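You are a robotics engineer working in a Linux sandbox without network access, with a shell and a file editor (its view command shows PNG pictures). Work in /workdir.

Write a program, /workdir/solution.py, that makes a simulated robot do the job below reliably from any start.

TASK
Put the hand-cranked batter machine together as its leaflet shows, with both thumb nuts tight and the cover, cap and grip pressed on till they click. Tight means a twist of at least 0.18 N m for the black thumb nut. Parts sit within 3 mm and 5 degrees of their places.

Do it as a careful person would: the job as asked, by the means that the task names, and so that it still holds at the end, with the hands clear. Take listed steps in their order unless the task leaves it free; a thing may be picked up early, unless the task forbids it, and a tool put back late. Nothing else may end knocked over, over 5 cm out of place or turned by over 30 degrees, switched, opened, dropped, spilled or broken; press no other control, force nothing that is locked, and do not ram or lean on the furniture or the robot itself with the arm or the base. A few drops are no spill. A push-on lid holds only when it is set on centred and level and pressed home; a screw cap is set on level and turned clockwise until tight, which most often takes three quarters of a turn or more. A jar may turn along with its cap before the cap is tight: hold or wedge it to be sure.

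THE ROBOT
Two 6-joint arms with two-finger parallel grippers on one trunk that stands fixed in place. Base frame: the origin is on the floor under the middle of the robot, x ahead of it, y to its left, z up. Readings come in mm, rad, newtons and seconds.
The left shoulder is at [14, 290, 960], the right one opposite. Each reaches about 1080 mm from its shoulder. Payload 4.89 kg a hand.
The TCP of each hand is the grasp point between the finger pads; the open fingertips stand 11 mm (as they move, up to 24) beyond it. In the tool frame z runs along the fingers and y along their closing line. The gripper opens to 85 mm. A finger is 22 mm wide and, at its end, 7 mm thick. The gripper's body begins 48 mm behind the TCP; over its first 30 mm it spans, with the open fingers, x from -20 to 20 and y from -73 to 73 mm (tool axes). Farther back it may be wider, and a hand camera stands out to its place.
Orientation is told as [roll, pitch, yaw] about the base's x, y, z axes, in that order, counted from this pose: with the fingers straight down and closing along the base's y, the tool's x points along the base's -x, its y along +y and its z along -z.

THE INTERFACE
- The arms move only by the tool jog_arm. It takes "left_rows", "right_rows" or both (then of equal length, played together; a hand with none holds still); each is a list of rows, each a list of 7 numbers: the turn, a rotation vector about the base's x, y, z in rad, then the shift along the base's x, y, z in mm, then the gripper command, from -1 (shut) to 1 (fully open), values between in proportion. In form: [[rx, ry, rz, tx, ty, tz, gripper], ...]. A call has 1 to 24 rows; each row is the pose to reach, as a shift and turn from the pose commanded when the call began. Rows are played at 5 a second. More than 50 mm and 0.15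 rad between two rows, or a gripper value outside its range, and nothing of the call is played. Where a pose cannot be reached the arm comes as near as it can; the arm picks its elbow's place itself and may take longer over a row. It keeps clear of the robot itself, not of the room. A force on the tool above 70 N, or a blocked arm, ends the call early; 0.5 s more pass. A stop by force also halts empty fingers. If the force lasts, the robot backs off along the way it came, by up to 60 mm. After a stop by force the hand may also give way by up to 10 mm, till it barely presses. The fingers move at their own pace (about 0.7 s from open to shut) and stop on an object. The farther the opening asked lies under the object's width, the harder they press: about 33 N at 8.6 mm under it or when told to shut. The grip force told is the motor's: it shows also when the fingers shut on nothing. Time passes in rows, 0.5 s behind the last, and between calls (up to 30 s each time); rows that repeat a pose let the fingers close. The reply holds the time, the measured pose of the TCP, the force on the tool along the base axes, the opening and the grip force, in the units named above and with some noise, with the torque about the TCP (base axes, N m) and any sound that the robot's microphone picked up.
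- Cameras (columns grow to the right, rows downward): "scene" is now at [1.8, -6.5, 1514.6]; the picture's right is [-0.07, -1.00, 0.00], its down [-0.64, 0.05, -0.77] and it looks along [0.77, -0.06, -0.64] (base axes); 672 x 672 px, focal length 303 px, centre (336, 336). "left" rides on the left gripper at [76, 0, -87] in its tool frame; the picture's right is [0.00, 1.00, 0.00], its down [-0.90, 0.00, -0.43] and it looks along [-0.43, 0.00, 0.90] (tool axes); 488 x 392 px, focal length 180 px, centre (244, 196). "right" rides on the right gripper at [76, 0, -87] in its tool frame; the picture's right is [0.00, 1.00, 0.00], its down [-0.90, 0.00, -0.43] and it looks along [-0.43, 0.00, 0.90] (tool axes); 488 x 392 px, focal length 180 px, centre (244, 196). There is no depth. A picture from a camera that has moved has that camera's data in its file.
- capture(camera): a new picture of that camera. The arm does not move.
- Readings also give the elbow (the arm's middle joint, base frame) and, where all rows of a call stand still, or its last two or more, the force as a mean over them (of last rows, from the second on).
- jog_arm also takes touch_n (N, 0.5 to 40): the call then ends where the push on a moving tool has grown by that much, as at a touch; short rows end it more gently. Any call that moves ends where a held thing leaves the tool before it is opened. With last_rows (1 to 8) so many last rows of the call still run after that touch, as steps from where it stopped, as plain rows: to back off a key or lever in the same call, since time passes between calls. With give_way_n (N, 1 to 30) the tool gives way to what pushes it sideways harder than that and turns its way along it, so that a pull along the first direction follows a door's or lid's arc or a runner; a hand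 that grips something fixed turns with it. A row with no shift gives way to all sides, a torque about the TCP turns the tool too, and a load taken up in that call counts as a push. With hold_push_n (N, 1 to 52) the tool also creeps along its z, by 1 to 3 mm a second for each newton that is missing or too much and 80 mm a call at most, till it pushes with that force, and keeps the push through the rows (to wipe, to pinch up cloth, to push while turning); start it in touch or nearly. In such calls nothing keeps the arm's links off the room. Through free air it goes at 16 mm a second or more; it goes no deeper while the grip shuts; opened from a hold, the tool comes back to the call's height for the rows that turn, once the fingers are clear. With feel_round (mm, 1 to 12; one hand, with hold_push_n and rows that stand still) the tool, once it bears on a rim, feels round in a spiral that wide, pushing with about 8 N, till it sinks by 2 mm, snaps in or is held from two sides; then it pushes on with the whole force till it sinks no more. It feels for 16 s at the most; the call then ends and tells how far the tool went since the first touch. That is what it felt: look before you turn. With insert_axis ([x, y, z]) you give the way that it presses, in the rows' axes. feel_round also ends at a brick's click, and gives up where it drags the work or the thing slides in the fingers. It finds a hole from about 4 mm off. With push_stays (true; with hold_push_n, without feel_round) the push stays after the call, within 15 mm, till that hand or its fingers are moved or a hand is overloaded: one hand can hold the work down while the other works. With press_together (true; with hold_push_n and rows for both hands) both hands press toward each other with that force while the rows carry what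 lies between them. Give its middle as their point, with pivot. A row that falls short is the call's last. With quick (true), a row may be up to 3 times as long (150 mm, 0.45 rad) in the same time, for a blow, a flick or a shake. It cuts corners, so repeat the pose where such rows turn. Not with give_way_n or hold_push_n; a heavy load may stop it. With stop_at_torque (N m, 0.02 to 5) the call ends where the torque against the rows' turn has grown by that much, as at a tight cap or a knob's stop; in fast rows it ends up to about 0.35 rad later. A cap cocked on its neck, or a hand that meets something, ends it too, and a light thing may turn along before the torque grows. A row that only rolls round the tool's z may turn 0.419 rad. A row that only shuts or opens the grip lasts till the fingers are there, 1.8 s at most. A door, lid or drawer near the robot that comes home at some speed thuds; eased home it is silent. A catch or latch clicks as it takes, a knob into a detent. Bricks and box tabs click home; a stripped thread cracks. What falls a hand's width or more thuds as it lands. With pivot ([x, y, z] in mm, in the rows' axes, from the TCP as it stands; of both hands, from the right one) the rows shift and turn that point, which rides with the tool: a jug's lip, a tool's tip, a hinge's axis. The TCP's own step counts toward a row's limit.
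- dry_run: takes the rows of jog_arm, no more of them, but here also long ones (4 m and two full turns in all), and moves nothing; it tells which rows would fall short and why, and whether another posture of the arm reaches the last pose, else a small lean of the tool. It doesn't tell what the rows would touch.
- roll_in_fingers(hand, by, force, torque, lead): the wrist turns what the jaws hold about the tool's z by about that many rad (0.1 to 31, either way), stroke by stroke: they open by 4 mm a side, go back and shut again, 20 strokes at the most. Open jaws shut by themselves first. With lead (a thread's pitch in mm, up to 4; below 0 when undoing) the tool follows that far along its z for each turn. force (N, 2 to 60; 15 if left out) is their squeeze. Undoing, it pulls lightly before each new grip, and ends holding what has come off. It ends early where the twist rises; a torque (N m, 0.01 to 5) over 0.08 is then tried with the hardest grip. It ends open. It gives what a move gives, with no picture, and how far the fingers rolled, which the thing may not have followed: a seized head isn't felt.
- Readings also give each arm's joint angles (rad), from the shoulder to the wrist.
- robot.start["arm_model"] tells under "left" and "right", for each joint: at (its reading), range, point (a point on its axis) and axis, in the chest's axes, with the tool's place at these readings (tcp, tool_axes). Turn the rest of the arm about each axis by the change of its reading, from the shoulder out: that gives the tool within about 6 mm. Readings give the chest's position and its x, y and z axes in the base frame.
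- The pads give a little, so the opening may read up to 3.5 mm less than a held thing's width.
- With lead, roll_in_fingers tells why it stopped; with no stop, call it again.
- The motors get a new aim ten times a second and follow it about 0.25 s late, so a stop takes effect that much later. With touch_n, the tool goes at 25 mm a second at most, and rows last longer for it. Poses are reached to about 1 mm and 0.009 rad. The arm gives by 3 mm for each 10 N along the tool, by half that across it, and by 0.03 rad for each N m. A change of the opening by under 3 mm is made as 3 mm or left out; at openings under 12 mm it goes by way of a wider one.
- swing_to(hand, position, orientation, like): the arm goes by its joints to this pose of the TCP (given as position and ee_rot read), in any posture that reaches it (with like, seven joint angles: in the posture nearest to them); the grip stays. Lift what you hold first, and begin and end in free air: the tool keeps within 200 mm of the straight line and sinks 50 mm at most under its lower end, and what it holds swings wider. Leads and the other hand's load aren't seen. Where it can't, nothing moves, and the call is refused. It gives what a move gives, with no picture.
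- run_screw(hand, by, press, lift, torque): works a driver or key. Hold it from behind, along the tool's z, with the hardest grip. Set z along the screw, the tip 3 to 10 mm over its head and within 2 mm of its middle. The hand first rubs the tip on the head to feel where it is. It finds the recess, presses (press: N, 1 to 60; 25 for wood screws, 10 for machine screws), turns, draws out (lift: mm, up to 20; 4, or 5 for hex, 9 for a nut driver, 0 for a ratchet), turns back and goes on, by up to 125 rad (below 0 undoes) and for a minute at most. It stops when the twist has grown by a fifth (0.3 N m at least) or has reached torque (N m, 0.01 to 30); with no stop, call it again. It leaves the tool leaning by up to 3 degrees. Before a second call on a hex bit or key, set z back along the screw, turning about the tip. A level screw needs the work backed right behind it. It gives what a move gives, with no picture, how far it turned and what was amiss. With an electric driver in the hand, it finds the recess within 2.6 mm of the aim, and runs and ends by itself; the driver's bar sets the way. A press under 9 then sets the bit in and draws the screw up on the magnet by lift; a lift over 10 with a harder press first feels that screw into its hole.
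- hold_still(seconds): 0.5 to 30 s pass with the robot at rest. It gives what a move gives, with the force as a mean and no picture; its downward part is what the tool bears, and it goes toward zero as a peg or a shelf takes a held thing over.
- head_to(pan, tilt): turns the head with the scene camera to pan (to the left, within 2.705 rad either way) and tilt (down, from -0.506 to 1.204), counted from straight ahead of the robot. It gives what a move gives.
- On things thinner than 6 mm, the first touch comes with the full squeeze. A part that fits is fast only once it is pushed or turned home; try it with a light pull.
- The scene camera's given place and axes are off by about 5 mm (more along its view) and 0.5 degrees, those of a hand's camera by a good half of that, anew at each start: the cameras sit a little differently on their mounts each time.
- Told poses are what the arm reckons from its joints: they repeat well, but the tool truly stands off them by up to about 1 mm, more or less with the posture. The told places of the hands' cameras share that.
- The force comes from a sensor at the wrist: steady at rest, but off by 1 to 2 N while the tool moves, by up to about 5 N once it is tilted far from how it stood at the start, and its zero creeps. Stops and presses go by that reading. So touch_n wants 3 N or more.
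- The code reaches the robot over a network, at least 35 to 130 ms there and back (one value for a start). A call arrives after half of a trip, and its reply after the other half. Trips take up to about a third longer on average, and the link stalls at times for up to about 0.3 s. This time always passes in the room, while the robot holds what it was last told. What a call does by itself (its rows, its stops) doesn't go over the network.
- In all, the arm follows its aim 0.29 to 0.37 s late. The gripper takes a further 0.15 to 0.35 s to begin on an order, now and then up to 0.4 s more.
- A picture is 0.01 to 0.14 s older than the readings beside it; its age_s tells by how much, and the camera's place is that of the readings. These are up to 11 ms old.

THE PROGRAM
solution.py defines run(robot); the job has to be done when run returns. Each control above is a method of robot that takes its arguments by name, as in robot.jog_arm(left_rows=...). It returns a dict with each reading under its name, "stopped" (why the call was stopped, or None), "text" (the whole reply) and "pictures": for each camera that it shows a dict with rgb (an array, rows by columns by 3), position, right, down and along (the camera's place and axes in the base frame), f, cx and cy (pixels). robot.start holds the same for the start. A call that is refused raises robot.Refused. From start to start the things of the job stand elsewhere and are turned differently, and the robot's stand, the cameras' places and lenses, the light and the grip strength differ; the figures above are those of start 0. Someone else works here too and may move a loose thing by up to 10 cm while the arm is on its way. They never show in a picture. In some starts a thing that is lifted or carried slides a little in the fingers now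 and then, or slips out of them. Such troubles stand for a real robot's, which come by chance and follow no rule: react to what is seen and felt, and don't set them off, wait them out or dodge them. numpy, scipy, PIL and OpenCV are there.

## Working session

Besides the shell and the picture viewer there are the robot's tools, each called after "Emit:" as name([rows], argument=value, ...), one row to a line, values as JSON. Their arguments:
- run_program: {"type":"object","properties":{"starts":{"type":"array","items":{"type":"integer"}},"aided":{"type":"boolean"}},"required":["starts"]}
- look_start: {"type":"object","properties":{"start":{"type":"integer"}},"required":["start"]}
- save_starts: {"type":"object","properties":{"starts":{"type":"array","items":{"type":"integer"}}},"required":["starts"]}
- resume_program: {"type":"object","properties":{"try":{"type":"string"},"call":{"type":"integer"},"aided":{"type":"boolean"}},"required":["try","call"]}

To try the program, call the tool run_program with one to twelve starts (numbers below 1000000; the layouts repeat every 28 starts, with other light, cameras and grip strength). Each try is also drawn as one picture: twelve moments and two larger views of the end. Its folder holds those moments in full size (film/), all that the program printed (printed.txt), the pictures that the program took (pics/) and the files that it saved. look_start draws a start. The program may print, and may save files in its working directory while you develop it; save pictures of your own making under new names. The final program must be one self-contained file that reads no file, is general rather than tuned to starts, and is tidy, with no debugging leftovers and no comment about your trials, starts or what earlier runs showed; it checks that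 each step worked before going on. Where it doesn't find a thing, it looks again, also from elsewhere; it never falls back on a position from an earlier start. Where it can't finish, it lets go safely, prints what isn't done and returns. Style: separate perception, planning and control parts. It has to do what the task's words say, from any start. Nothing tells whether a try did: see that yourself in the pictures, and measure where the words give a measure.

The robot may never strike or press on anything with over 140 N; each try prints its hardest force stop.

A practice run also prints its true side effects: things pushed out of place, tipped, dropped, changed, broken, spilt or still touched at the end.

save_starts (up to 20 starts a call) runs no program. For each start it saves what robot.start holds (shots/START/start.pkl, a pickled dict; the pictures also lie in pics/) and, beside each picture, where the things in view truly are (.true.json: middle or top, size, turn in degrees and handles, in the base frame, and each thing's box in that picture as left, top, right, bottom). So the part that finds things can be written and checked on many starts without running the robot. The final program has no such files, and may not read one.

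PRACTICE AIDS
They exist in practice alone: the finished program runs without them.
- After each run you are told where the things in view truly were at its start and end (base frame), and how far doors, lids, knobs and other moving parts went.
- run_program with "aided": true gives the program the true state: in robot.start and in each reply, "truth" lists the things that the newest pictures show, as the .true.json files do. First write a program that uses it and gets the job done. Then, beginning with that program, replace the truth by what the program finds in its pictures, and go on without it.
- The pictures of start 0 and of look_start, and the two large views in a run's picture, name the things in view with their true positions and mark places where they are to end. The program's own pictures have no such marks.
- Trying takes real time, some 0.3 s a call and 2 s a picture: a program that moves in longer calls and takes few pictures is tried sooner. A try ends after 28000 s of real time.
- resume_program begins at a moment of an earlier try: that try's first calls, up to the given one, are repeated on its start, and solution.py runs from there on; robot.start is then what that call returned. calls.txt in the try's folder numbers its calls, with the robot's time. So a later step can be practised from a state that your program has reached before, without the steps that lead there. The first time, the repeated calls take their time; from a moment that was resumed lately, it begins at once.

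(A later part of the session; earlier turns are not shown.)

```bash
cd /workdir; cat $(ls -d runs/*|tail -1)/calls_log.txt
```

```text
#1 2.5s jog_ l n9 [0.0, 0.0, 0.0, 239.7, -133.3, -141.4, 1.0]  | p [789.3, -27.1, 929.2] r [0.0, 0.002, 0.0] F [0.1, 0.1, 0.6] T [-0.02, 0.04, 0.0] w 85.0 gf 0 
#2 capture {'camera': 'left'}
   mount 0.7291666666666666 [[-0.0036, -0.9036, -0.4283, 77.2261], [1.0, -0.0028, -0.0024, -1.4531], [0.001, -0.4283, 0.9036, -83.4191], [0.0, 0.0, 0.0, 1.0]]
#3 capture {'camera': 'left'}
   cam-tool [-0.4   0.13 -0.41] [ 0.12 -0.05 -0.01]
   fit stand 790.40 -27.39 740.00 yaw -83.87 tilt 0.00 0.66 0.78
#4 6.4s jog_ l n14 [-0.0, -0.0, -1.46, -159.85, 289.66, -55.2, -0.06]  | p [630.3, 263.4, 874.6] r [0.002, 0.0, -1.464] F [-0.1, 0.4, 0.8] T [-0.07, 0.0, -0.01] w 39.8 gf 0 
#5 capture {'camera': 'left'}
   cam-tool [-0.18  0.35 -0.57] [ 0.   -0.13  0.03]
   fit bowl 708.29 270.53 740.00 yaw -83.87 tilt 0.00 0.89 0.83
#6 7.8s jog_ l n3 [-0.0, 0.0, 0.0, -0.56, -1.31, -40.6, -0.06]  | p [629.0, 261.4, 834.0] r [0.002, 0.0, -1.464] F [-0.4, 0.2, 0.5] T [-0.04, -0.05, 0.01] w 39.8 gf 0 
   err [ 0.74  0.69 -0.  ] [-0.01  0.11  0.01]
#7 9.0s jog_ l n2 [-0.0, 0.0, 0.0, 0.74, 0.69, -0.0, -0.06]  | p [630.1, 262.2, 834.1] r [0.002, 0.0, -1.464] F [-0.4, -0.2, 0.3] T [0.02, -0.04, 0.01] w 39.8 gf 0 
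   err [-0.36 -0.11 -0.1 ] [-0.01  0.11  0.01]
#8 10.1s jog_ l n2 [-0.0, 0.0, 0.0, -0.36, -0.11, -0.1, -0.06]  | p [630.0, 262.1, 833.9] r [-0.007, 0.002, -1.465] F [0.0, -0.1, 0.5] T [0.01, 0.01, 0.01] w 39.8 gf 0 
   err [-0.26 -0.01  0.1 ] [-0.07 -0.41  0.07]
#9 11.2s jog_ l n2 [-0.0, -0.01, 0.0, -0.26, -0.01, 0.1, -0.06]  | p [630.0, 262.1, 834.0] r [0.002, 0.0, -1.465] F [0.1, 0.2, 0.8] T [-0.03, 0.02, -0.01] w 39.8 gf 0 
#10 12.7s jog_ l n1 [0.0, 0.0, 0.0, 0.0, 0.0, 0.0, -1.0]  | p [630.8, 262.4, 835.5] r [0.021, 0.0, -1.461] F [1.3, 1.3, 3.2] T [-0.01, -0.51, 0.09] w 3.5 gf 29 
#11 13.8s jog_ l n2 [0.0, 0.0, 0.0, 0.0, 0.0, 0.0, -1.0]  | p [630.8, 262.4, 835.6] r [0.021, 0.0, -1.461] F [1.0, 1.1, 3.4] T [0.02, -0.57, 0.09] w 3.5 gf 29 
#12 capture {'camera': 'left'}
   cam-tool [ 0.05  0.6  -0.33] [-0.01 -0.1  -0.  ]
   TRUTH enamel batter bowl [708.0, 267.0, 787.0] -117.0 1 [739.0, 834.0] 
   fit bowl 708.10 265.89 741.43 yaw -83.87 tilt 0.81 0.77 0.91
#13 16.7s jog_ l n10 [-0.0, 0.02, -0.0, -1.06, -0.31, 168.4, -1.0]  | p [628.3, 262.0, 1002.3] r [-0.023, 0.0, -1.464] F [-0.1, 0.7, -2.7] T [-0.12, 0.17, -0.02] w 3.1 gf 29 
#14 capture {'camera': 'left'}
   cam-tool [ 0.3   0.21 -0.12] [-0.09 -0.14  0.02]
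   TRUTH enamel batter bowl [702.0, 266.0, 947.0] -117.0 6 [890.0, 1004.0] 
   fit bowl 705.41 259.79 907.13 yaw -83.81 tilt 4.02 0.46 0.57
   fit bowl 701.39 257.81 908.67 yaw -83.76 tilt 6.03 0.58 0.61
#15 20.0s jog_ l n12 [0.08, -0.06, 0.0, 83.74, -292.9, -3.02, -1.0]  | p [711.7, -31.1, 998.9] r [0.049, 0.075, -1.463] F [0.1, 0.8, -1.8] T [-0.13, 0.22, -0.02] w 3.1 gf 29 
#16 capture {'camera': 'left'}
   cam-tool [ 0.14  0.43 -0.31] [-0.   -0.17  0.  ]
   TRUTH enamel batter bowl [788.0, -23.0, 949.0] -117.0 5 [893.0, 1004.0] 
   fit bowl 786.94 -20.06 902.91 yaw -83.95 tilt 5.14 0.65 0.75
#17 22.2s jog_ l n7 [-0.08, -0.04, -0.0, -0.13, 0.36, -136.23, -1.0]  | p [712.1, -30.6, 863.1] r [0.085, -0.009, -1.464] F [-0.1, 0.1, -2.6] T [-0.01, 0.2, 0.0] w 3.1 gf 29 
   err [-0.53 -0.14 -0.43] [-0.14  0.14  0.11]
#18 23.3s jog_ l n2 [-0.0, 0.0, 0.0, -0.53, -0.14, -0.43, -1.0]  | p [711.8, -30.6, 862.7] r [0.082, -0.016, -1.458] F [0.2, 0.3, -2.2] T [-0.06, 0.24, 0.0] w 3.1 gf 28 
   err [-0.23 -0.14 -0.03] [ 0.28  0.02 -0.24]
#19 24.4s jog_ l n2 [0.0, 0.0, -0.0, -0.23, -0.14, -0.03, -1.0]  | p [711.5, -30.7, 862.2] r [0.08, -0.011, -1.465] F [-0.1, 0.3, -1.8] T [-0.07, 0.2, -0.01] w 3.1 gf 29 
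   err [ 0.07 -0.04  0.47] [ 0.   -0.13  0.17]
#20 25.6s jog_ l n2 [0.0, -0.0, 0.0, 0.07, -0.04, 0.47, -1.0]  | p [711.3, -30.6, 863.9] r [0.082, -0.01, -1.464] F [-0.1, 0.2, -1.7] T [-0.05, 0.2, -0.01] w 3.1 gf 28 
#21 capture {'camera': 'left'}
   cam-tool [0.17 0.27 0.07] [ 0.05 -0.15  0.  ]
   TRUTH enamel batter bowl [790.0, -27.0, 816.0] -117.0 0 [769.0, 863.0] 
   fit bowl 790.93 -27.97 770.57 yaw -83.87 tilt 0.53 0.70 0.84
   fit stand 789.86 -26.68 740.00 yaw -84.15 tilt 0.00 0.45 0.69
#22 28.5s jog_ l n12 [-0.0, -0.0, 0.0, 0.27, -0.14, -22.23, -1.0] {'touch_n': 4} | p [711.6, -30.7, 849.7] r [0.084, -0.011, -1.456] F [0.6, 0.4, -1.7] T [-0.06, 0.25, 0.0] w 3.1 gf 29 {'stopped': "stopped in row 11 (left hand): the force on the tool changed by as much as was asked; the commanded pose now lies on the row's line, as far along as the tool got", 'stopped in row 11 (left hand)': "the force on the tool changed by as much as was asked; the commanded pose now lies on the row's line, as far along as the tool got"}
#23 capture {'camera': 'left'}
   cam-tool [-0.15  0.51  0.04] [ 0.01 -0.12 -0.02]
   TRUTH enamel batter bowl [791.0, -27.0, 802.0] -117.0 0 [756.0, 849.0] 
   fit bowl 791.65 -25.79 754.55 yaw -83.87 tilt 0.73 0.43 0.75
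#24 30.3s jog_ l n1 [0.0, 0.0, 0.0, 0.0, 0.0, 0.0, -0.29]  | p [711.6, -30.8, 849.8] r [0.084, -0.012, -1.456] F [0.0, 0.4, 0.2] T [-0.07, 0.01, 0.0] w 30.0 gf 0 
#25 31.8s jog_ l n4 [0.0, 0.0, 0.0, 0.0, 0.0, 80.2, -0.29]  | p [711.4, -30.6, 930.3] r [0.084, -0.012, -1.456] F [0.1, 0.4, 0.2] T [-0.06, 0.02, -0.02] w 30.0 gf 0 
#26 capture {'camera': 'left'}
   cam-tool [-0.06  0.42 -0.09] [ 0.03 -0.08 -0.02]
   TRUTH batter machine stand [790.0, -27.0, 813.0] -84.0 0 [740.0, 886.0] 
   TRUTH enamel batter bowl [791.0, -27.0, 802.0] -117.0 0 [756.0, 848.0] 
   fit bowl 791.16 -27.47 756.12 yaw -83.87 tilt 0.07 0.87 0.91
   fit stand 790.32 -27.06 740.00 yaw -83.72 tilt 0.00 0.55 0.68
#27 35.3s jog_ l n13 [0.01, 0.08, -0.15, 221.6, 243.6, -128.3, 1.0]  | p [932.9, 212.5, 801.3] r [-0.001, 0.003, -1.606] F [0.0, 0.7, 0.9] T [-0.1, 0.02, 0.01] w 85.0 gf 0 
#28 capture {'camera': 'left'}
   cam-tool [-0.12  0.22 -0.29] [-0.02 -0.09 -0.04]
   fit bridge 933.19 213.37 752.00 yaw -92.04 tilt 0.00 0.70 0.77
   TRUTH gear bridge [933.0, 213.0, 762.0] -92.0 0 [752.0, 773.0] 
#29 36.6s jog_ l n2 [-0.0, -0.0, -0.0, 0.29, 0.87, -39.3, 1.0]  | p [933.2, 214.1, 762.5] r [-0.001, 0.003, -1.606] F [-0.3, 0.3, 0.5] T [-0.03, -0.05, 0.01] w 85.0 gf 0 
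   err [-0.01 -0.73 -0.5 ] [-0.17 -0.05 -0.02]
#30 37.7s jog_ l n2 [-0.0, -0.0, -0.0, -0.01, -0.73, -0.5, 1.0]  | p [933.0, 213.1, 761.5] r [-0.002, -0.005, -1.606] F [-0.3, 0.6, 0.8] T [-0.08, -0.04, 0.0] w 85.0 gf 0 
   err [0.19 0.27 0.5 ] [ 0.28 -0.12 -0.02]
#31 38.8s jog_ l n2 [0.0, -0.0, -0.0, 0.19, 0.27, 0.5, 1.0]  | p [933.9, 213.0, 762.4] r [0.0, 0.003, -1.606] F [-0.3, 0.4, 0.3] T [-0.06, -0.05, 0.0] w 85.0 gf 0 
   err [-0.71  0.37 -0.4 ] [-0.17  0.01 -0.02]
#32 39.9s jog_ l n2 [-0.0, 0.0, -0.0, -0.71, 0.37, -0.4, 1.0]  | p [933.1, 214.0, 761.5] r [0.0, 0.003, -1.606] F [0.1, 0.1, 0.6] T [-0.02, 0.01, 0.0] w 85.0 gf 0 
#33 41.9s jog_ l n1 [0.0, 0.0, 0.0, 0.0, 0.0, 0.0, -1.0]  | p [933.1, 213.9, 761.8] r [0.0, -0.002, -1.611] F [0.0, 0.5, 0.0] T [-0.03, -0.01, -0.01] w 74.1 gf 33 
#34 43.0s jog_ l n2 [0.0, 0.0, 0.0, 0.0, 0.0, 0.0, -1.0]  | p [933.1, 214.0, 761.8] r [0.0, -0.002, -1.611] F [-0.8, 0.3, 0.9] T [0.11, 0.06, 0.06] w 74.1 gf 33 
#35 capture {'camera': 'left'}
   cam-tool [-0.14  0.21 -0.28] [-0.01 -0.09 -0.06]
   fit bridge 933.23 213.22 751.25 yaw -92.04 tilt 0.10 0.68 0.79
#36 45.9s jog_ l n10 [0.0, -0.0, 0.0, 0.09, -0.63, 150.2, -1.0]  | p [933.4, 213.0, 912.0] r [0.002, -0.002, -1.602] F [0.2, 0.5, -2.7] T [-0.06, 0.02, 0.0] w 74.1 gf 32 
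#37 capture {'camera': 'left'}
   cam-tool [-0.09  0.14 -0.29] [-0.02 -0.1  -0.02]
   TRUTH gear bridge [933.0, 212.0, 913.0] -92.0 0 [902.0, 924.0] 
   fit bridge 933.34 212.32 901.51 yaw -91.63 tilt 0.61 0.62 0.76
   -0.55 0.18 10.78 yaw -0.14 tilt 0.13
#38 48.9s jog_ l n11 [0.0, 0.0, 0.14, -143.08, -240.06, 0.0, -1.0]  | p [790.2, -27.1, 912.2] r [0.004, -0.004, -1.466] F [-0.1, 0.2, -2.3] T [-0.02, 0.01, 0.01] w 74.1 gf 33 
   err [ 0.12  0.04 -8.2 ] [0.2  0.25 0.28]
#39 50.0s jog_ l n2 [0.0, 0.0, 0.0, 0.12, 0.04, -8.2, -1.0]  | p [790.1, -26.9, 903.8] r [-0.003, 0.005, -1.458] F [-0.1, 0.2, -2.1] T [-0.02, -0.01, 0.01] w 74.1 gf 33 
   err [ 0.22 -0.16  0.2 ] [-0.27 -0.2  -0.18]
#40 51.1s jog_ l n2 [-0.0, -0.0, -0.0, 0.22, -0.16, 0.2, -1.0]  | p [790.2, -26.8, 903.9] r [-0.003, 0.005, -1.458] F [-0.1, 0.1, -2.2] T [-0.01, 0.0, 0.01] w 74.1 gf 32 
   err [ 0.12 -0.26  0.1 ] [-0.27 -0.2  -0.18]
#41 52.3s jog_ l n2 [-0.0, -0.0, -0.0, 0.12, -0.26, 0.1, -1.0]  | p [790.2, -27.8, 904.1] r [0.003, -0.005, -1.467] F [0.0, -0.1, -2.3] T [0.02, 0.01, 0.0] w 74.1 gf 32 
#42 capture {'camera': 'left'}
   cam-tool [-0.22  0.26 -0.27] [-0.03 -0.14 -0.02]
   TRUTH gear bridge [790.0, -28.0, 905.0] -84.0 0 [894.0, 916.0] 
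   fit bridge 790.52 -28.69 893.50 yaw -83.84 tilt 0.75 0.65 0.79
   -0.64 0.10 10.87 yaw -0.20 tilt 0.16
   fit stand 789.79 -27.95 740.00 yaw -84.22 tilt 0.00 0.63 0.89
   err [ 0.15  1.39 -3.23] [0.18 0.34 0.14]
#43 53.6s jog_ l n2 [0.0, 0.01, 0.0, 0.15, 1.39, -3.23, -1.0]  | p [790.3, -26.2, 900.8] r [-0.006, -0.003, -1.466] F [0.2, -0.3, -2.2] T [0.06, 0.04, 0.0] w 74.1 gf 32 
   err [ 0.05 -0.21  0.07] [ 0.12 -0.19  0.08]
#44 54.7s jog_ l n2 [0.0, -0.0, 0.0, 0.05, -0.21, 0.07, -1.0]  | p [790.3, -26.3, 900.9] r [0.002, 0.001, -1.461] F [0.2, -0.3, -1.9] T [0.04, 0.02, -0.01] w 74.1 gf 33 
   err [ 0.05 -0.11 -0.03] [-0.16  0.24 -0.21]
#45 55.9s jog_ l n2 [-0.0, 0.0, -0.0, 0.05, -0.11, -0.03, -1.0]  | p [790.3, -26.1, 900.8] r [0.0, 0.001, -1.461] F [0.1, -0.1, -2.0] T [0.01, 0.0, 0.0] w 74.1 gf 33 
#46 59.9s jog_ l n16 [-0.0, 0.0, -0.0, 0.05, -0.31, -31.93, -1.0] {'touch_n': 6} | p [790.7, -26.3, 873.8] r [0.0, -0.004, -1.47] F [0.5, 0.4, -1.6] T [-0.1, 0.08, 0.0] w 74.1 gf 33 {'stopped': "stopped in row 16 (left hand): the force on the tool changed by as much as was asked; the commanded pose now lies on the row's line, as far along as the tool got", 'stopped in row 16 (left hand)': "the force on the tool changed by as much as was asked; the commanded pose now lies on the row's line, as far along as the tool got"}
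#47 61.2s jog_ l n3 [0.0, 0.0, 0.0, 0.0, 0.0, 0.0, -1.0]  | p [790.8, -26.2, 873.8] r [0.0, -0.003, -1.468] F [0.4, 0.5, -2.0] T [-0.08, 0.1, 0.02] w 74.1 gf 33 
#48 capture {'camera': 'left'}
   cam-tool [-0.06  0.28 -0.08] [ 0.02 -0.11  0.04]
   TRUTH batter machine stand [790.0, -27.0, 813.0] -84.0 0 [740.0, 886.0] 
   TRUTH gear bridge [791.0, -27.0, 875.0] -84.0 0 [864.0, 885.0] 
   fit bridge 791.09 -27.04 862.95 yaw -83.96 tilt 0.00 0.70 0.81
#49 62.7s jog_ l n1 [0.0, 0.0, 0.0, 0.0, 0.0, 0.0, 1.0]  | p [790.8, -26.5, 874.0] r [-0.005, -0.003, -1.468] F [0.2, 0.3, 0.0] T [-0.06, 0.04, -0.01] w 85.0 gf 0 
#50 63.8s jog_ l n2 [0.0, 0.0, 0.0, 0.0, 0.0, 40.0, 1.0]  | p [791.1, -26.6, 914.0] r [-0.005, -0.003, -1.468] F [0.3, 0.0, 0.4] T [0.0, 0.06, 0.0] w 85.0 gf 0 
#51 capture {'camera': 'left'}
   cam-tool [-0.16  0.07  0.04] [ 0.05 -0.09  0.04]
   TRUTH batter machine stand [790.0, -27.0, 813.0] -84.0 0 [740.0, 886.0] 
   TRUTH gear bridge [791.0, -27.0, 874.0] -84.0 0 [864.0, 885.0] 
   fit bridge 790.93 -27.60 862.95 yaw -83.94 tilt 0.00 0.78 0.91
>> real time 70 cpu 2
```

```bash
cd /workdir && ls && ls src w runs && cat src/a_geometry.py
```

```text
pics
runs
shots
solution.py
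src
start0
w
runs:
003_start0
004_start0
006_start0

src:
a_geometry.py
b_vision.py

w:
a.png
all.txt
b.png
c.png
d.png
dev.py
e1.py
ex.sh
exlib.py
lf0.png
lf1.png
lf2.png
lib0.py
logwrap.py
m0.png
m1.png
show.py
sil.npy
sil.py
sil2.py
t1.py
t2.py
t3.py
t4.py
t5.py
vt.py
"""Puts the hand-cranked batter machine together as its leaflet shows.

Lengths are in mm, angles in rad and forces in N. A pose is a 4 x 4 matrix in the base frame.
The parts of the file: geometry, perception, planning, control and the job itself.
"""
import itertools

import cv2
import numpy as np
from scipy import ndimage
from scipy.spatial.transform import Rotation

# ======================================================================================
# Geometry: poses, and the shapes of the parts and of the hand
# ======================================================================================

DEG = np.pi / 180
UP = np.array([0.0, 0.0, 1.0])


def pose(x=0.0, y=0.0, z=0.0, yaw=0.0):
    c, s = np.cos(yaw), np.sin(yaw)
    return np.array([[c, -s, 0, x], [s, c, 0, y], [0, 0, 1, z], [0, 0, 0, 1.0]])


def motion(shift=(0, 0, 0), turn=(0, 0, 0)):
    result = np.eye(4)
    result[:3, :3] = Rotation.from_rotvec(turn).as_matrix()
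    result[:3, 3] = shift
    return result


def inverse(frame):
    return np.linalg.inv(frame)


def carry(frame, points):
    return np.asarray(points, float) @ frame[:3, :3].T + frame[:3, 3]


def raised(frame, height):
    return pose(z=height) @ frame


def at_height(frame, height):
    return raised(frame, height - frame[2, 3])


def turn_between(start, end):
    return Rotation.from_matrix(end[:3, :3] @ start[:3, :3].T).as_rotvec()


def distance(first, second):
    return float(np.linalg.norm(first[:3, 3] - second[:3, 3]))


def yaw_of(frame):
    return float(np.arctan2(frame[1, 0], frame[0, 0]))


def tilt_of(frame):
    return float(np.arccos(np.clip(frame[2, 2], -1, 1)))


def wrap(angle, period=2 * np.pi):
    return (angle + period / 2) % period - period / 2


def unit(vectors):
    return vectors / (np.linalg.norm(vectors, axis=-1, keepdims=True) + 1e-12)


def arc(radius, x=0.0, y=0.0, first=0.0, last=352.5, count=48):
    angles = np.linspace(first, last, count) * DEG
    return np.c_[x + radius * np.cos(angles), y + radius * np.sin(angles)]


def mirrored(quarter):
    """A whole outline from its first quadrant."""
    half = np.r_[quarter, quarter[::-1] * [-1, 1]]
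    return np.r_[half, -half]


def oblong(length, width, corner=0.0, x=0.0):
    return mirrored(arc(corner, length / 2 - corner, width / 2 - corner, 0, 90, 4)) + [x, 0]


def cog(teeth, flank):
    """A gear's outline, with a tooth on the x axis; the flank lists (radius, half thickness)."""
    tooth = [(r, -np.arcsin(h / r)) for r, h in flank] + [(r, np.arcsin(h / r)) for r, h in flank[::-1]]
    return np.array([[r * np.cos(a + 2 * np.pi * k / teeth), r * np.sin(a + 2 * np.pi * k / teeth)]
                     for k in range(teeth) for r, a in tooth])


def prism(colour, low, high, *outlines, step=0.5):
    """Slices (height, colour, is a top face, outlines) of a solid with upright walls."""
    heights = np.linspace(low, high, int(np.ceil((high - low) / step)) + 1)
    return [(z, colour, z == heights[-1], outlines) for z in heights]


def turned(colour, profile, x=0.0, step=0.5, flat_top=True, section=arc):
    """Slices of a solid whose profile lists (height, radius)."""
    heights, radii = np.array(profile, float).T
    levels = np.linspace(heights[0], heights[-1], int(np.ceil((heights[-1] - heights[0]) / step)) + 1)
    return [(z, colour, flat_top and z == levels[-1], (section(np.interp(z, heights, radii)) + [x, 0],))
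            for z in levels]


def square(half):
    return oblong(2 * half, 2 * half)


def both_sides(solid, x):
    return solid(x) + solid(-x)


POST_X, SLOT_X, CRANK_LENGTH = 104.0, 40.5, 54.0
BASE_TOP, SHOULDER, STUD_TOP = 14.0, 122.0, 146.0
PLATE, COLLAR, HEAD_TOP, BLADE, HOLDER_TOP = 10.0, 3.0, 23.0, 92.0, 104.0
HUB_TOP, CRANK_TOP = 28.0, 10.0

KEYHOLE = mirrored(np.r_[arc(7.25, 0, 0, 0, 56.5, 8), [[4, 22]]])
BRIDGE_OUTLINE = mirrored(np.r_[arc(16, POST_X, 0, 0, 90, 7), [[64.8, 16]], arc(22, 43, 15, 30, 90, 3)])
COVER_OUTLINE = mirrored(np.r_[arc(21, SLOT_X, 0, 0, 90, 12), arc(34.3, 0, 0, 37.8, 90, 12)])
CRANK_OUTLINE = np.r_[arc(12, 0, 0, 38.7, 321.3, 36), arc(9, CRANK_LENGTH, 0, -123.6, 123.6, 28)]

# Each shape stands on z = 0, but for the beater, which hangs from the underside of its collar.
SHAPES = {
    "stand": prism("green", 0, BASE_TOP, oblong(244, 132, 30))
    + prism("steel", BASE_TOP, 21, arc(51.3), arc(47.3))
    + both_sides(lambda x: turned("steel", [(BASE_TOP, 12), (19, 8)], x)
                 + turned("mirror", [(19.5, 8), (SHOULDER - 1, 8)], x, step=1.5, flat_top=False)
                 + turned("steel", [(SHOULDER - 0.5, 8), (SHOULDER, 8)], x)
                 + turned("steel", [(SHOULDER, 4), (STUD_TOP - 1.5, 4), (STUD_TOP, 3)], x), POST_X),
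    "bowl": turned("cream", [(0, 45), (6, 45), (20, 65), (40, 75), (65, 80), (88, 81)], step=2, flat_top=False)
    + prism("red", 89.5, 91.5, arc(83, count=120, last=357), arc(79.5, count=120, last=357))[:-1],
    "bridge": prism("green", 0, PLATE, BRIDGE_OUTLINE, KEYHOLE + [SLOT_X, 0], KEYHOLE - [SLOT_X, 0],
                    arc(4.5, POST_X), arc(4.5, -POST_X))
    + turned("steel", [(PLATE, 4), (19.5, 4), (21, 3)]),
    "nut": turned("black", [(0, 13.5), (14, 13.5), (16, 11), (17, 5)], flat_top=False),
    "holder": prism("wood", 0, 8, oblong(144, 84), step=1)
    + both_sides(lambda x: prism("wood", 8, 94, oblong(8, 60, x=x), step=1), 61)
    + prism("wood", 94, HOLDER_TOP, oblong(128, 64, 6), KEYHOLE + [SLOT_X, 0], KEYHOLE - [SLOT_X, 0]),
    "beater": prism("mirror", -BLADE, -32, oblong(4, 40), step=2)
    + turned("mirror", [(-32, 4), (-0.5, 4)], step=2, flat_top=False)
    + turned("steel", [(0.1, 11), (COLLAR, 11)])
    + turned("steel", [(COLLAR, 5), (HEAD_TOP - 1.5, 5), (HEAD_TOP, 4)], section=square),
    "small gear": prism("gold", 0, 12, cog(9, [(9.6, 1.8), (13, 1.7), (16, 0.5)]), square(5.3)),
    "large gear": prism("red", 0, 12, cog(18, [(23.2, 1.9), (26.5, 1.7), (29.5, 0.6)]))
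    + turned("red", [(12, 9), (HUB_TOP, 9)])
    + turned("steel", [(HUB_TOP, 5), (37, 5), (38.5, 4)], section=square)
    + turned("steel", [(38.5, 3.5), (47.5, 3.5), (49, 2.5)]),
    "cover": prism("clear", 0, 27.5, COVER_OUTLINE, arc(10)),
    "crank": prism("steel", 0, CRANK_TOP, CRANK_OUTLINE, square(5.3))
    + turned("steel", [(CRANK_TOP, 4), (28.5, 4), (30, 3)], CRANK_LENGTH),
    "cap": turned("red", [(0, 10), (10, 10), (13, 7.5), (14, 3)], flat_top=False),
    "grip": turned("brown", [(0, 9), (4, 9), (8, 8.5), (18, 12), (25, 13), (31, 11.5), (35, 7), (36, 3)],
                   flat_top=False),
}


class Part:
    def __init__(self, kind, frame):
        self.kind, self.pose = kind, frame

    def at(self, frame):
        return Part(self.kind, frame)


def finger_shift(width):
    """How far a finger stands (along the tool's y and z) from where it is when wide open."""
    across = width / 2 - 42.5
    return np.array([across, np.sqrt(57.1 ** 2 - (37.6 + across) ** 2) - 43.0])


def fingertip(width):
    return 11.3 + finger_shift(width)[1]


def hand_links(width):
    """The gripper as convex plates: (half extent along the tool's x, corners in its y and z)."""
    shift = finger_shift(width)
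    swing = np.arctan2(43.0 + shift[1], 37.6 + shift[0]) - np.arctan2(43.0, 37.6)
    knee = [30.6, -83.2] + pose(yaw=swing)[:2, :2] @ [31.5, -3.8]

    def link(radius, *joints):
        return np.concatenate([arc(radius, *joint, 0, 315, 8) for joint in joints])

    inner, outer = shift + [50.3, -33.7], shift + [68.2, -39.7]
    finger = [(11.0, shift + [[42.5, -26.5], [50, -26.5], [50, 11.3], [42.5, 11.3]]),
              (7.5, shift + [[50, -34], [56, -34], [56, -2], [50, 2]]),
              (7.5, link(6.5, inner, outer)),
              (19.5, link(6.5, inner, (12.7, -76.7))),
              (13.5, link(6.5, outer, knee))]
    palm = (20.0, np.array([[-16, -48], [16, -48], [38, -62], [38, -80], [-38, -80], [-38, -62.0]]))
    return [palm] + [(half, corners * [side, 1]) for half, corners in finger for side in (1, -1)]
```

```bash
cd /workdir && cat src/b_vision.py
```

```text
# ======================================================================================
# Perception: pictures, the hand cameras' mounts, and shapes fitted to the edges seen
# ======================================================================================

# Each surface's redness and yellowness, as shares of the table's brightness.
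TINTS = {"table": (0, 0), "steel": (0, 0), "mirror": (0, 0), "black": (0, 0), "green": (-0.29, 0),
         "red": (0.6, 0.3), "gold": (0.15, 0.42), "wood": (0.3, 0.38), "brown": (0.29, 0.29),
         "cream": (0.05, 0.17), "clear": (-0.06, -0.09)}

NOMINAL_MOUNT = motion((76.2, 0, -86.2), (0, -25.49 * DEG, 0)) @ pose(yaw=90 * DEG)

# Straight edges in the outline of one half of the open gripper: both ends, in the tool frame.
GRIPPER_EDGES = np.array([
    [11.94, -72.01, -54.07, 11.94, -73.69, -40.79], [7.28, -65.75, -32.58, 7.28, -60.81, -30.78],
    [7.14, -55.73, -21.45, 7.14, -55.65, -3.65], [10.73, -49.18, 1.59, 10.73, -49.15, 7.57],
    [11.02, -48.00, 8.02, 11.02, -42.56, 7.72], [7.36, -42.50, 11.30, -4.66, -42.50, 11.31],
    [-10.64, -42.50, 7.39, -10.67, -42.50, -23.98], [16.75, -30.78, -46.82, 16.75, -21.06, -58.17],
    [10.74, -14.79, -48.14, 10.73, -8.21, -48.14], [11.57, -7.14, -48.77, 8.46, -0.84, -48.77],
    [22.69, -36.43, -57.86, 22.69, -27.84, -67.28], [-12.14, -58.65, -56.70, -12.14, -60.56, -40.72],
]).reshape(-1, 2, 3)


def sample(image, pixels):
    """The image's values at an array of (column, row) places, of shape (a, b, 2)."""
    return cv2.remap(image, pixels.astype(np.float32), None, cv2.INTER_LINEAR, borderMode=cv2.BORDER_REPLICATE)


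class View:
    """A picture with its camera's pose, as channels of brightness, redness and yellowness."""

    def __init__(self, picture, mount=None, width=None):
        self.f = picture["f"]
        self.centre = np.array([picture["cx"], picture["cy"]]) - 0.5
        self.camera = np.eye(4)
        self.camera[:3] = np.c_[picture["right"], picture["down"], picture["along"], picture["position"]]
        rgb = np.asarray(picture["rgb"], np.float32)
        self.free = np.ones(rgb.shape[:2], np.uint8)
        if mount is not None:
            self.tool = self.camera @ inverse(NOMINAL_MOUNT)
            self.camera = self.tool @ mount
            self.mask_gripper(width)
        self.free = cv2.erode(self.free, np.ones((5, 5), np.uint8), borderValue=0)
        self.rgb = rgb / self.white(rgb)
        mix = np.float32([[1 / 3, 1, 0.5], [1 / 3, -1, 0.5], [1 / 3, 0, -1]])
        self.channels = self.rgb @ mix
        self.slopes = [ndimage.gaussian_filter(self.channels, (0.8, 0.8, 0), order=order)
                       for order in ((0, 1, 0), (1, 0, 0))]

    def mask_gripper(self, width):
        for half, corners in hand_links(width):
            points = [(x, *corner) for corner in corners for x in (half, -half)]
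            pixels = np.round(self.project(carry(self.tool, points))).astype(np.int32)
            cv2.fillConvexPoly(self.free, cv2.convexHull(pixels), 0)

    def white(self, rgb):
        """The colour of the grey table top: the commonest tint among the brighter pixels."""
        pixels = cv2.blur(rgb, (5, 5))[::4, ::4][self.free[::4, ::4] > 0] + 1
        pixels = pixels[pixels.min(1) >= np.percentile(pixels.min(1), 50)]
        return np.median(pixels, axis=0)

    def project(self, points):
        local = (points - self.camera[:3, 3]) @ self.camera[:3, :3]
        return local[..., :2] / np.maximum(local[..., 2:], 5.0) * self.f + self.centre

    def rays(self, pixels):
        flat = (np.asarray(pixels, float) - self.centre) / self.f
        return np.concatenate([flat, np.ones_like(flat[..., :1])], -1) @ self.camera[:3, :3].T

    def on_plane(self, pixels, height, frame=np.eye(4)):
        """Where these pixels' rays reach a height of the frame, in that frame."""
        eye = carry(inverse(frame), self.camera[:3, 3])
        rays = self.rays(pixels) @ frame[:3, :3]
        return eye + rays * ((height - eye[2]) / np.minimum(rays[..., 2], -1e-3))[..., None]

    def shows(self, pixels):
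        limit = np.array(self.free.shape[::-1]) - 1
        index = np.clip(np.round(pixels), 0, limit).astype(int)
        return self.free[index[..., 1], index[..., 0]] > 0


def peaks(profiles, offsets, pull=0.0):
    """The place and height of the best peak in each row; pull favours those near the middle."""
    inner = profiles[:, 1:-1]
    is_peak = (inner >= profiles[:, :-2]) & (inner > profiles[:, 2:]) & (inner > 0)
    best = np.argmax(is_peak * inner / (1 + pull * offsets[1:-1] ** 2), axis=1)
    rows = np.arange(len(best))
    before, top, after = (profiles[rows, best + k] for k in range(3))
    fraction = np.clip(0.5 * (before - after) / np.minimum(before - 2 * top + after, -1e-9), -1, 1)
    return offsets[best + 1] + fraction * (offsets[1] - offsets[0]), top * is_peak[rows, best]


def robust_solve(misses, weights, spread, softness, start):
    """The parameters, each held near zero by its spread, that make the misses (pixels) least."""
    scaled = start / spread
    for _ in range(6):
        now = misses(scaled * spread)
        slopes = np.array([misses((scaled + 1e-3 * e) * spread) - now for e in np.eye(len(spread))]) / 1e-3
        trust = weights / (1 + (now / softness) ** 2)
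        scaled = scaled - np.linalg.solve((slopes * trust) @ slopes.T + np.eye(len(spread)),
                                          slopes @ (trust * now) + scaled)
    return scaled * spread


def find_mount(picture):
    """The camera's true pose in the tool frame, from the open gripper's outline; and its support."""
    view = View(picture)
    view.camera = NOMINAL_MOUNT
    bright = np.asarray(picture["rgb"], np.float32).max(2)
    edges = np.r_[GRIPPER_EDGES, GRIPPER_EDGES[:, ::-1] * [1, -1, 1]]
    along = np.repeat(edges[:, 1] - edges[:, 0], 10, axis=0)
    points = np.repeat(edges[:, 0], 10, axis=0) + along * np.tile(np.linspace(0.05, 0.95, 10), len(edges))[:, None]
    tangents = unit(view.project(points + 0.01 * along) - view.project(points))
    normals = tangents[:, ::-1] * [1, -1]

    shifts = np.array(list(itertools.product(np.arange(-12, 12.1, 1.5), repeat=3)))
    pixels = view.project(points - shifts[:, None])
    contrast = sample(bright, pixels + 3 * normals) - sample(bright, pixels - 3 * normals)
    error = np.r_[shifts[np.argmax(np.clip(contrast, 0, 60).sum(1))], np.zeros(4)]

    def outline(values):
        view.camera = motion(NOMINAL_MOUNT[:3, 3] + values[:3], values[3:6])
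        view.camera[:3, :3] = view.camera[:3, :3] @ NOMINAL_MOUNT[:3, :3]
        return view.project(points) + values[6] * normals

    def misses(values):
        return ((outline(values) - seen) * normals).sum(1)

    for reach in (5, 3, 3):
        offsets = np.arange(-reach, reach + 0.1, 0.25)
        lines = outline(error)[:, None] + normals[:, None] * offsets[:, None]
        profiles = sum(sample(bright, lines + k * tangents[:, None]) for k in (-0.7, 0, 0.7)) / 3
        found, strength = peaks(ndimage.gaussian_filter1d(profiles, 2.8, axis=1, order=1), offsets)
        seen = outline(error) + normals * found[:, None]
        error = robust_solve(misses, 10 * np.clip(strength / 5, 0, 1), np.array([5, 5, 5, 0.005, 0.005, 0.005, 0.3]),
                             reach / 12, error)
    support = np.mean((np.abs(misses(error)) < 0.4) & (strength > 1))
    return view.camera, support


class Edges:
    """The edges that a part would show in a view, with the other parts before and behind it."""

    FINE = 3

    def __init__(self, view, part, others=(), most=700):
        self.view = view
        self.points, self.normals = np.zeros((0, 3)), np.zeros((0, 2))
        self.contrast, self.colours = np.zeros((0, 3)), np.zeros(0, str)
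        slices = self.stack(part, others)
        own = np.concatenate([np.concatenate(s[5]) for s in slices if s[1] == 0])
        corner = np.maximum(np.floor(own.min(0)) - 4, 0)
        size = (np.minimum(np.ceil(own.max(0)) + 4, view.free.shape[::-1]) - corner).astype(int) * self.FINE
        if size.min() > 8 * self.FINE:
            order = np.zeros(size[::-1], np.uint16)
            for number, piece in enumerate(slices, 1):
                cv2.fillPoly(order, [np.round((line - corner) * self.FINE * 16).astype(np.int32) for line in piece[5]],
                             number, shift=4)
            self.trace(order, corner, slices, part, most)

    def stack(self, part, others):
        """All slices from the bottom up, in which order they hide each other from above."""
        slices = []
        for owner, each in enumerate([part, *others]):
            for z, colour, is_top, outlines in SHAPES[each.kind]:
                if colour != "clear" or owner == 0:
                    origin = each.pose[:3, 3] + z * each.pose[:3, 2]
                    lines = [self.view.project(origin + line @ each.pose[:3, :2].T) for line in outlines]
                    slices.append((origin[2], owner, z, colour, is_top, lines))
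        return sorted(slices, key=lambda piece: piece[0])

    def trace(self, order, corner, slices, part, most):
        names = list(TINTS)
        owner = np.array([-1] + [s[1] for s in slices])
        height = np.array([0.0] + [s[2] for s in slices])
        colour = np.array([0] + [names.index(s[3]) for s in slices])
        face = (2 * colour + [False, *(s[4] for s in slices)] + 32 * (owner == 0)).astype(np.uint8)
        faces, rim = face[order], 3 * self.FINE
        inside = np.zeros(order.shape, bool)
        inside[rim:-rim, rim:-rim] = True
        over = np.zeros(order.shape, bool)
        for axis, way in itertools.product((0, 1), (1, -1)):
            over |= (np.roll(faces, way, axis) != faces) & (np.roll(order, way, axis) < order)
        rows, cols = np.nonzero(over & inside & (faces >= 32))
        visible = np.nonzero(self.view.shows(np.c_[cols, rows] / self.FINE + corner))[0]
        chosen = np.random.default_rng(0).permutation(visible)[:min(most, len(visible) // 2)]
        rows, cols = rows[chosen], cols[chosen]

        disc = np.array([p for p in itertools.product(range(-3, 4), repeat=2) if np.hypot(*p) < 3.3])
        alike = faces[rows[:, None] + disc[:, 1], cols[:, None] + disc[:, 0]] == faces[rows, cols][:, None]
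        normals = unit(-(alike @ disc.astype(float)))

        def beside(pixels):
            step = np.round(normals * pixels * self.FINE).astype(int)
            return order[rows + step[:, 1], cols + step[:, 0]]

        front, back, farther, within = order[rows, cols], beside(0.7), beside(2), beside(-2)
        tints = np.array([(-1.0 * (name == "black"), *TINTS[name]) for name in names])
        contrast = tints[colour[back]] - tints[colour[front]]
        tinted = np.linalg.norm(contrast, axis=1) > 0.15
        alone = (face[farther] == face[back]) & (face[within] == face[front])
        outer = (owner[back] != 0) & (owner[farther] != 0)
        mirror = names.index("mirror")
        keep = ((alone | outer | tinted & (colour[farther] == colour[back])) & (face[back] != face[front])
                & (colour[front] != mirror) & (colour[back] != mirror))
        pixels = np.c_[cols, rows][keep] / self.FINE + corner
        self.points = self.view.on_plane(pixels, height[front[keep]], part.pose)
        self.normals = normals[keep]
        self.contrast = (unit(contrast) * tinted[:, None])[keep]
        self.colours = np.array(names)[colour[front[keep]]]

    def strength(self, pixels):
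        """How much the picture has the expected edge at these places: a row for each edge point."""
        slope = sum(sample(self.view.slopes[k], pixels) * self.normals[:, k, None, None] for k in (0, 1))
        expected = (slope * self.contrast[:, None]).sum(2)
        any_kind = np.linalg.norm(slope * [0.7, 1, 1], axis=2)
        return np.where(self.contrast.any(1)[:, None], expected, any_kind) * self.view.shows(pixels)

    def pixels(self, frame):
        return self.view.project(carry(frame, self.points))

    def match(self, frame, reach):
        """Finds the picture's edge next to each edge point."""
        offsets = np.arange(-reach - 0.5, reach + 0.6, 0.5)
        start = self.pixels(frame)
        found, strength = peaks(self.strength(start[:, None] + self.normals[:, None] * offsets[:, None]),
                                offsets, pull=2 / reach ** 2)
        self.seen = start + self.normals * found[:, None]
        self.weights = np.clip((strength - 0.008) / 0.04, 0, 1)

    def misses(self, frame):
        return ((self.pixels(frame) - self.seen) * self.normals).sum(1)


def search(view, part, others, reach, yaws=(0.0,), axes=(0, 1)):
    """The best pose within reach along two of the part's axes, and among these turns; and its score."""
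    step = distance(view.camera, part.pose) / view.f
    steps = np.arange(-np.ceil(reach / step), np.ceil(reach / step) + 1) * step
    shifts = np.array(list(itertools.product(steps, repeat=2))) @ part.pose[:3, list(axes)].T
    best = (part.pose, 0.0)
    for yaw in yaws:
        frame = part.pose @ pose(yaw=yaw)
        edges = Edges(view, part.at(frame), others, most=300)
        if len(edges.points) >= 15:
            strength = edges.strength(view.project(carry(frame, edges.points)[:, None] + shifts))
            scores = np.tanh(strength / 0.06).mean(0)
            if scores.max() > best[1]:
                best = (motion(shifts[np.argmax(scores)]) @ frame, float(scores.max()))
    return best


def refine(views, part, others, spread, reaches=(3, 2, 1.5)):
    """Fits the pose to the edges; the spread tells how free each of its six ways is.

    Gives the pose and the share of the edges that the pictures bear out.
    """
    spread = np.r_[np.maximum(spread, 1e-6), 0.15]
    error = np.zeros(7)

    def frame(values):
        return part.pose @ motion(values[:3], values[3:6])

    def misses(values):
        return np.concatenate([edges.misses(frame(values)) for edges in sets]) + values[6]

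    for reach in reaches:
        sets = [Edges(view, part.at(frame(error)), others) for view in views]
        sets = [edges for edges in sets if len(edges.points) >= 15]
        if not sets:
            return part.pose, 0.0
        for edges in sets:
            edges.match(frame(error), reach)
        weights = np.concatenate([edges.weights for edges in sets])
        error = robust_solve(misses, weights, spread, reach / 3, error)
    return frame(error), float(np.mean((np.abs(misses(error)) < 0.8) & (weights > 0.15)))
```

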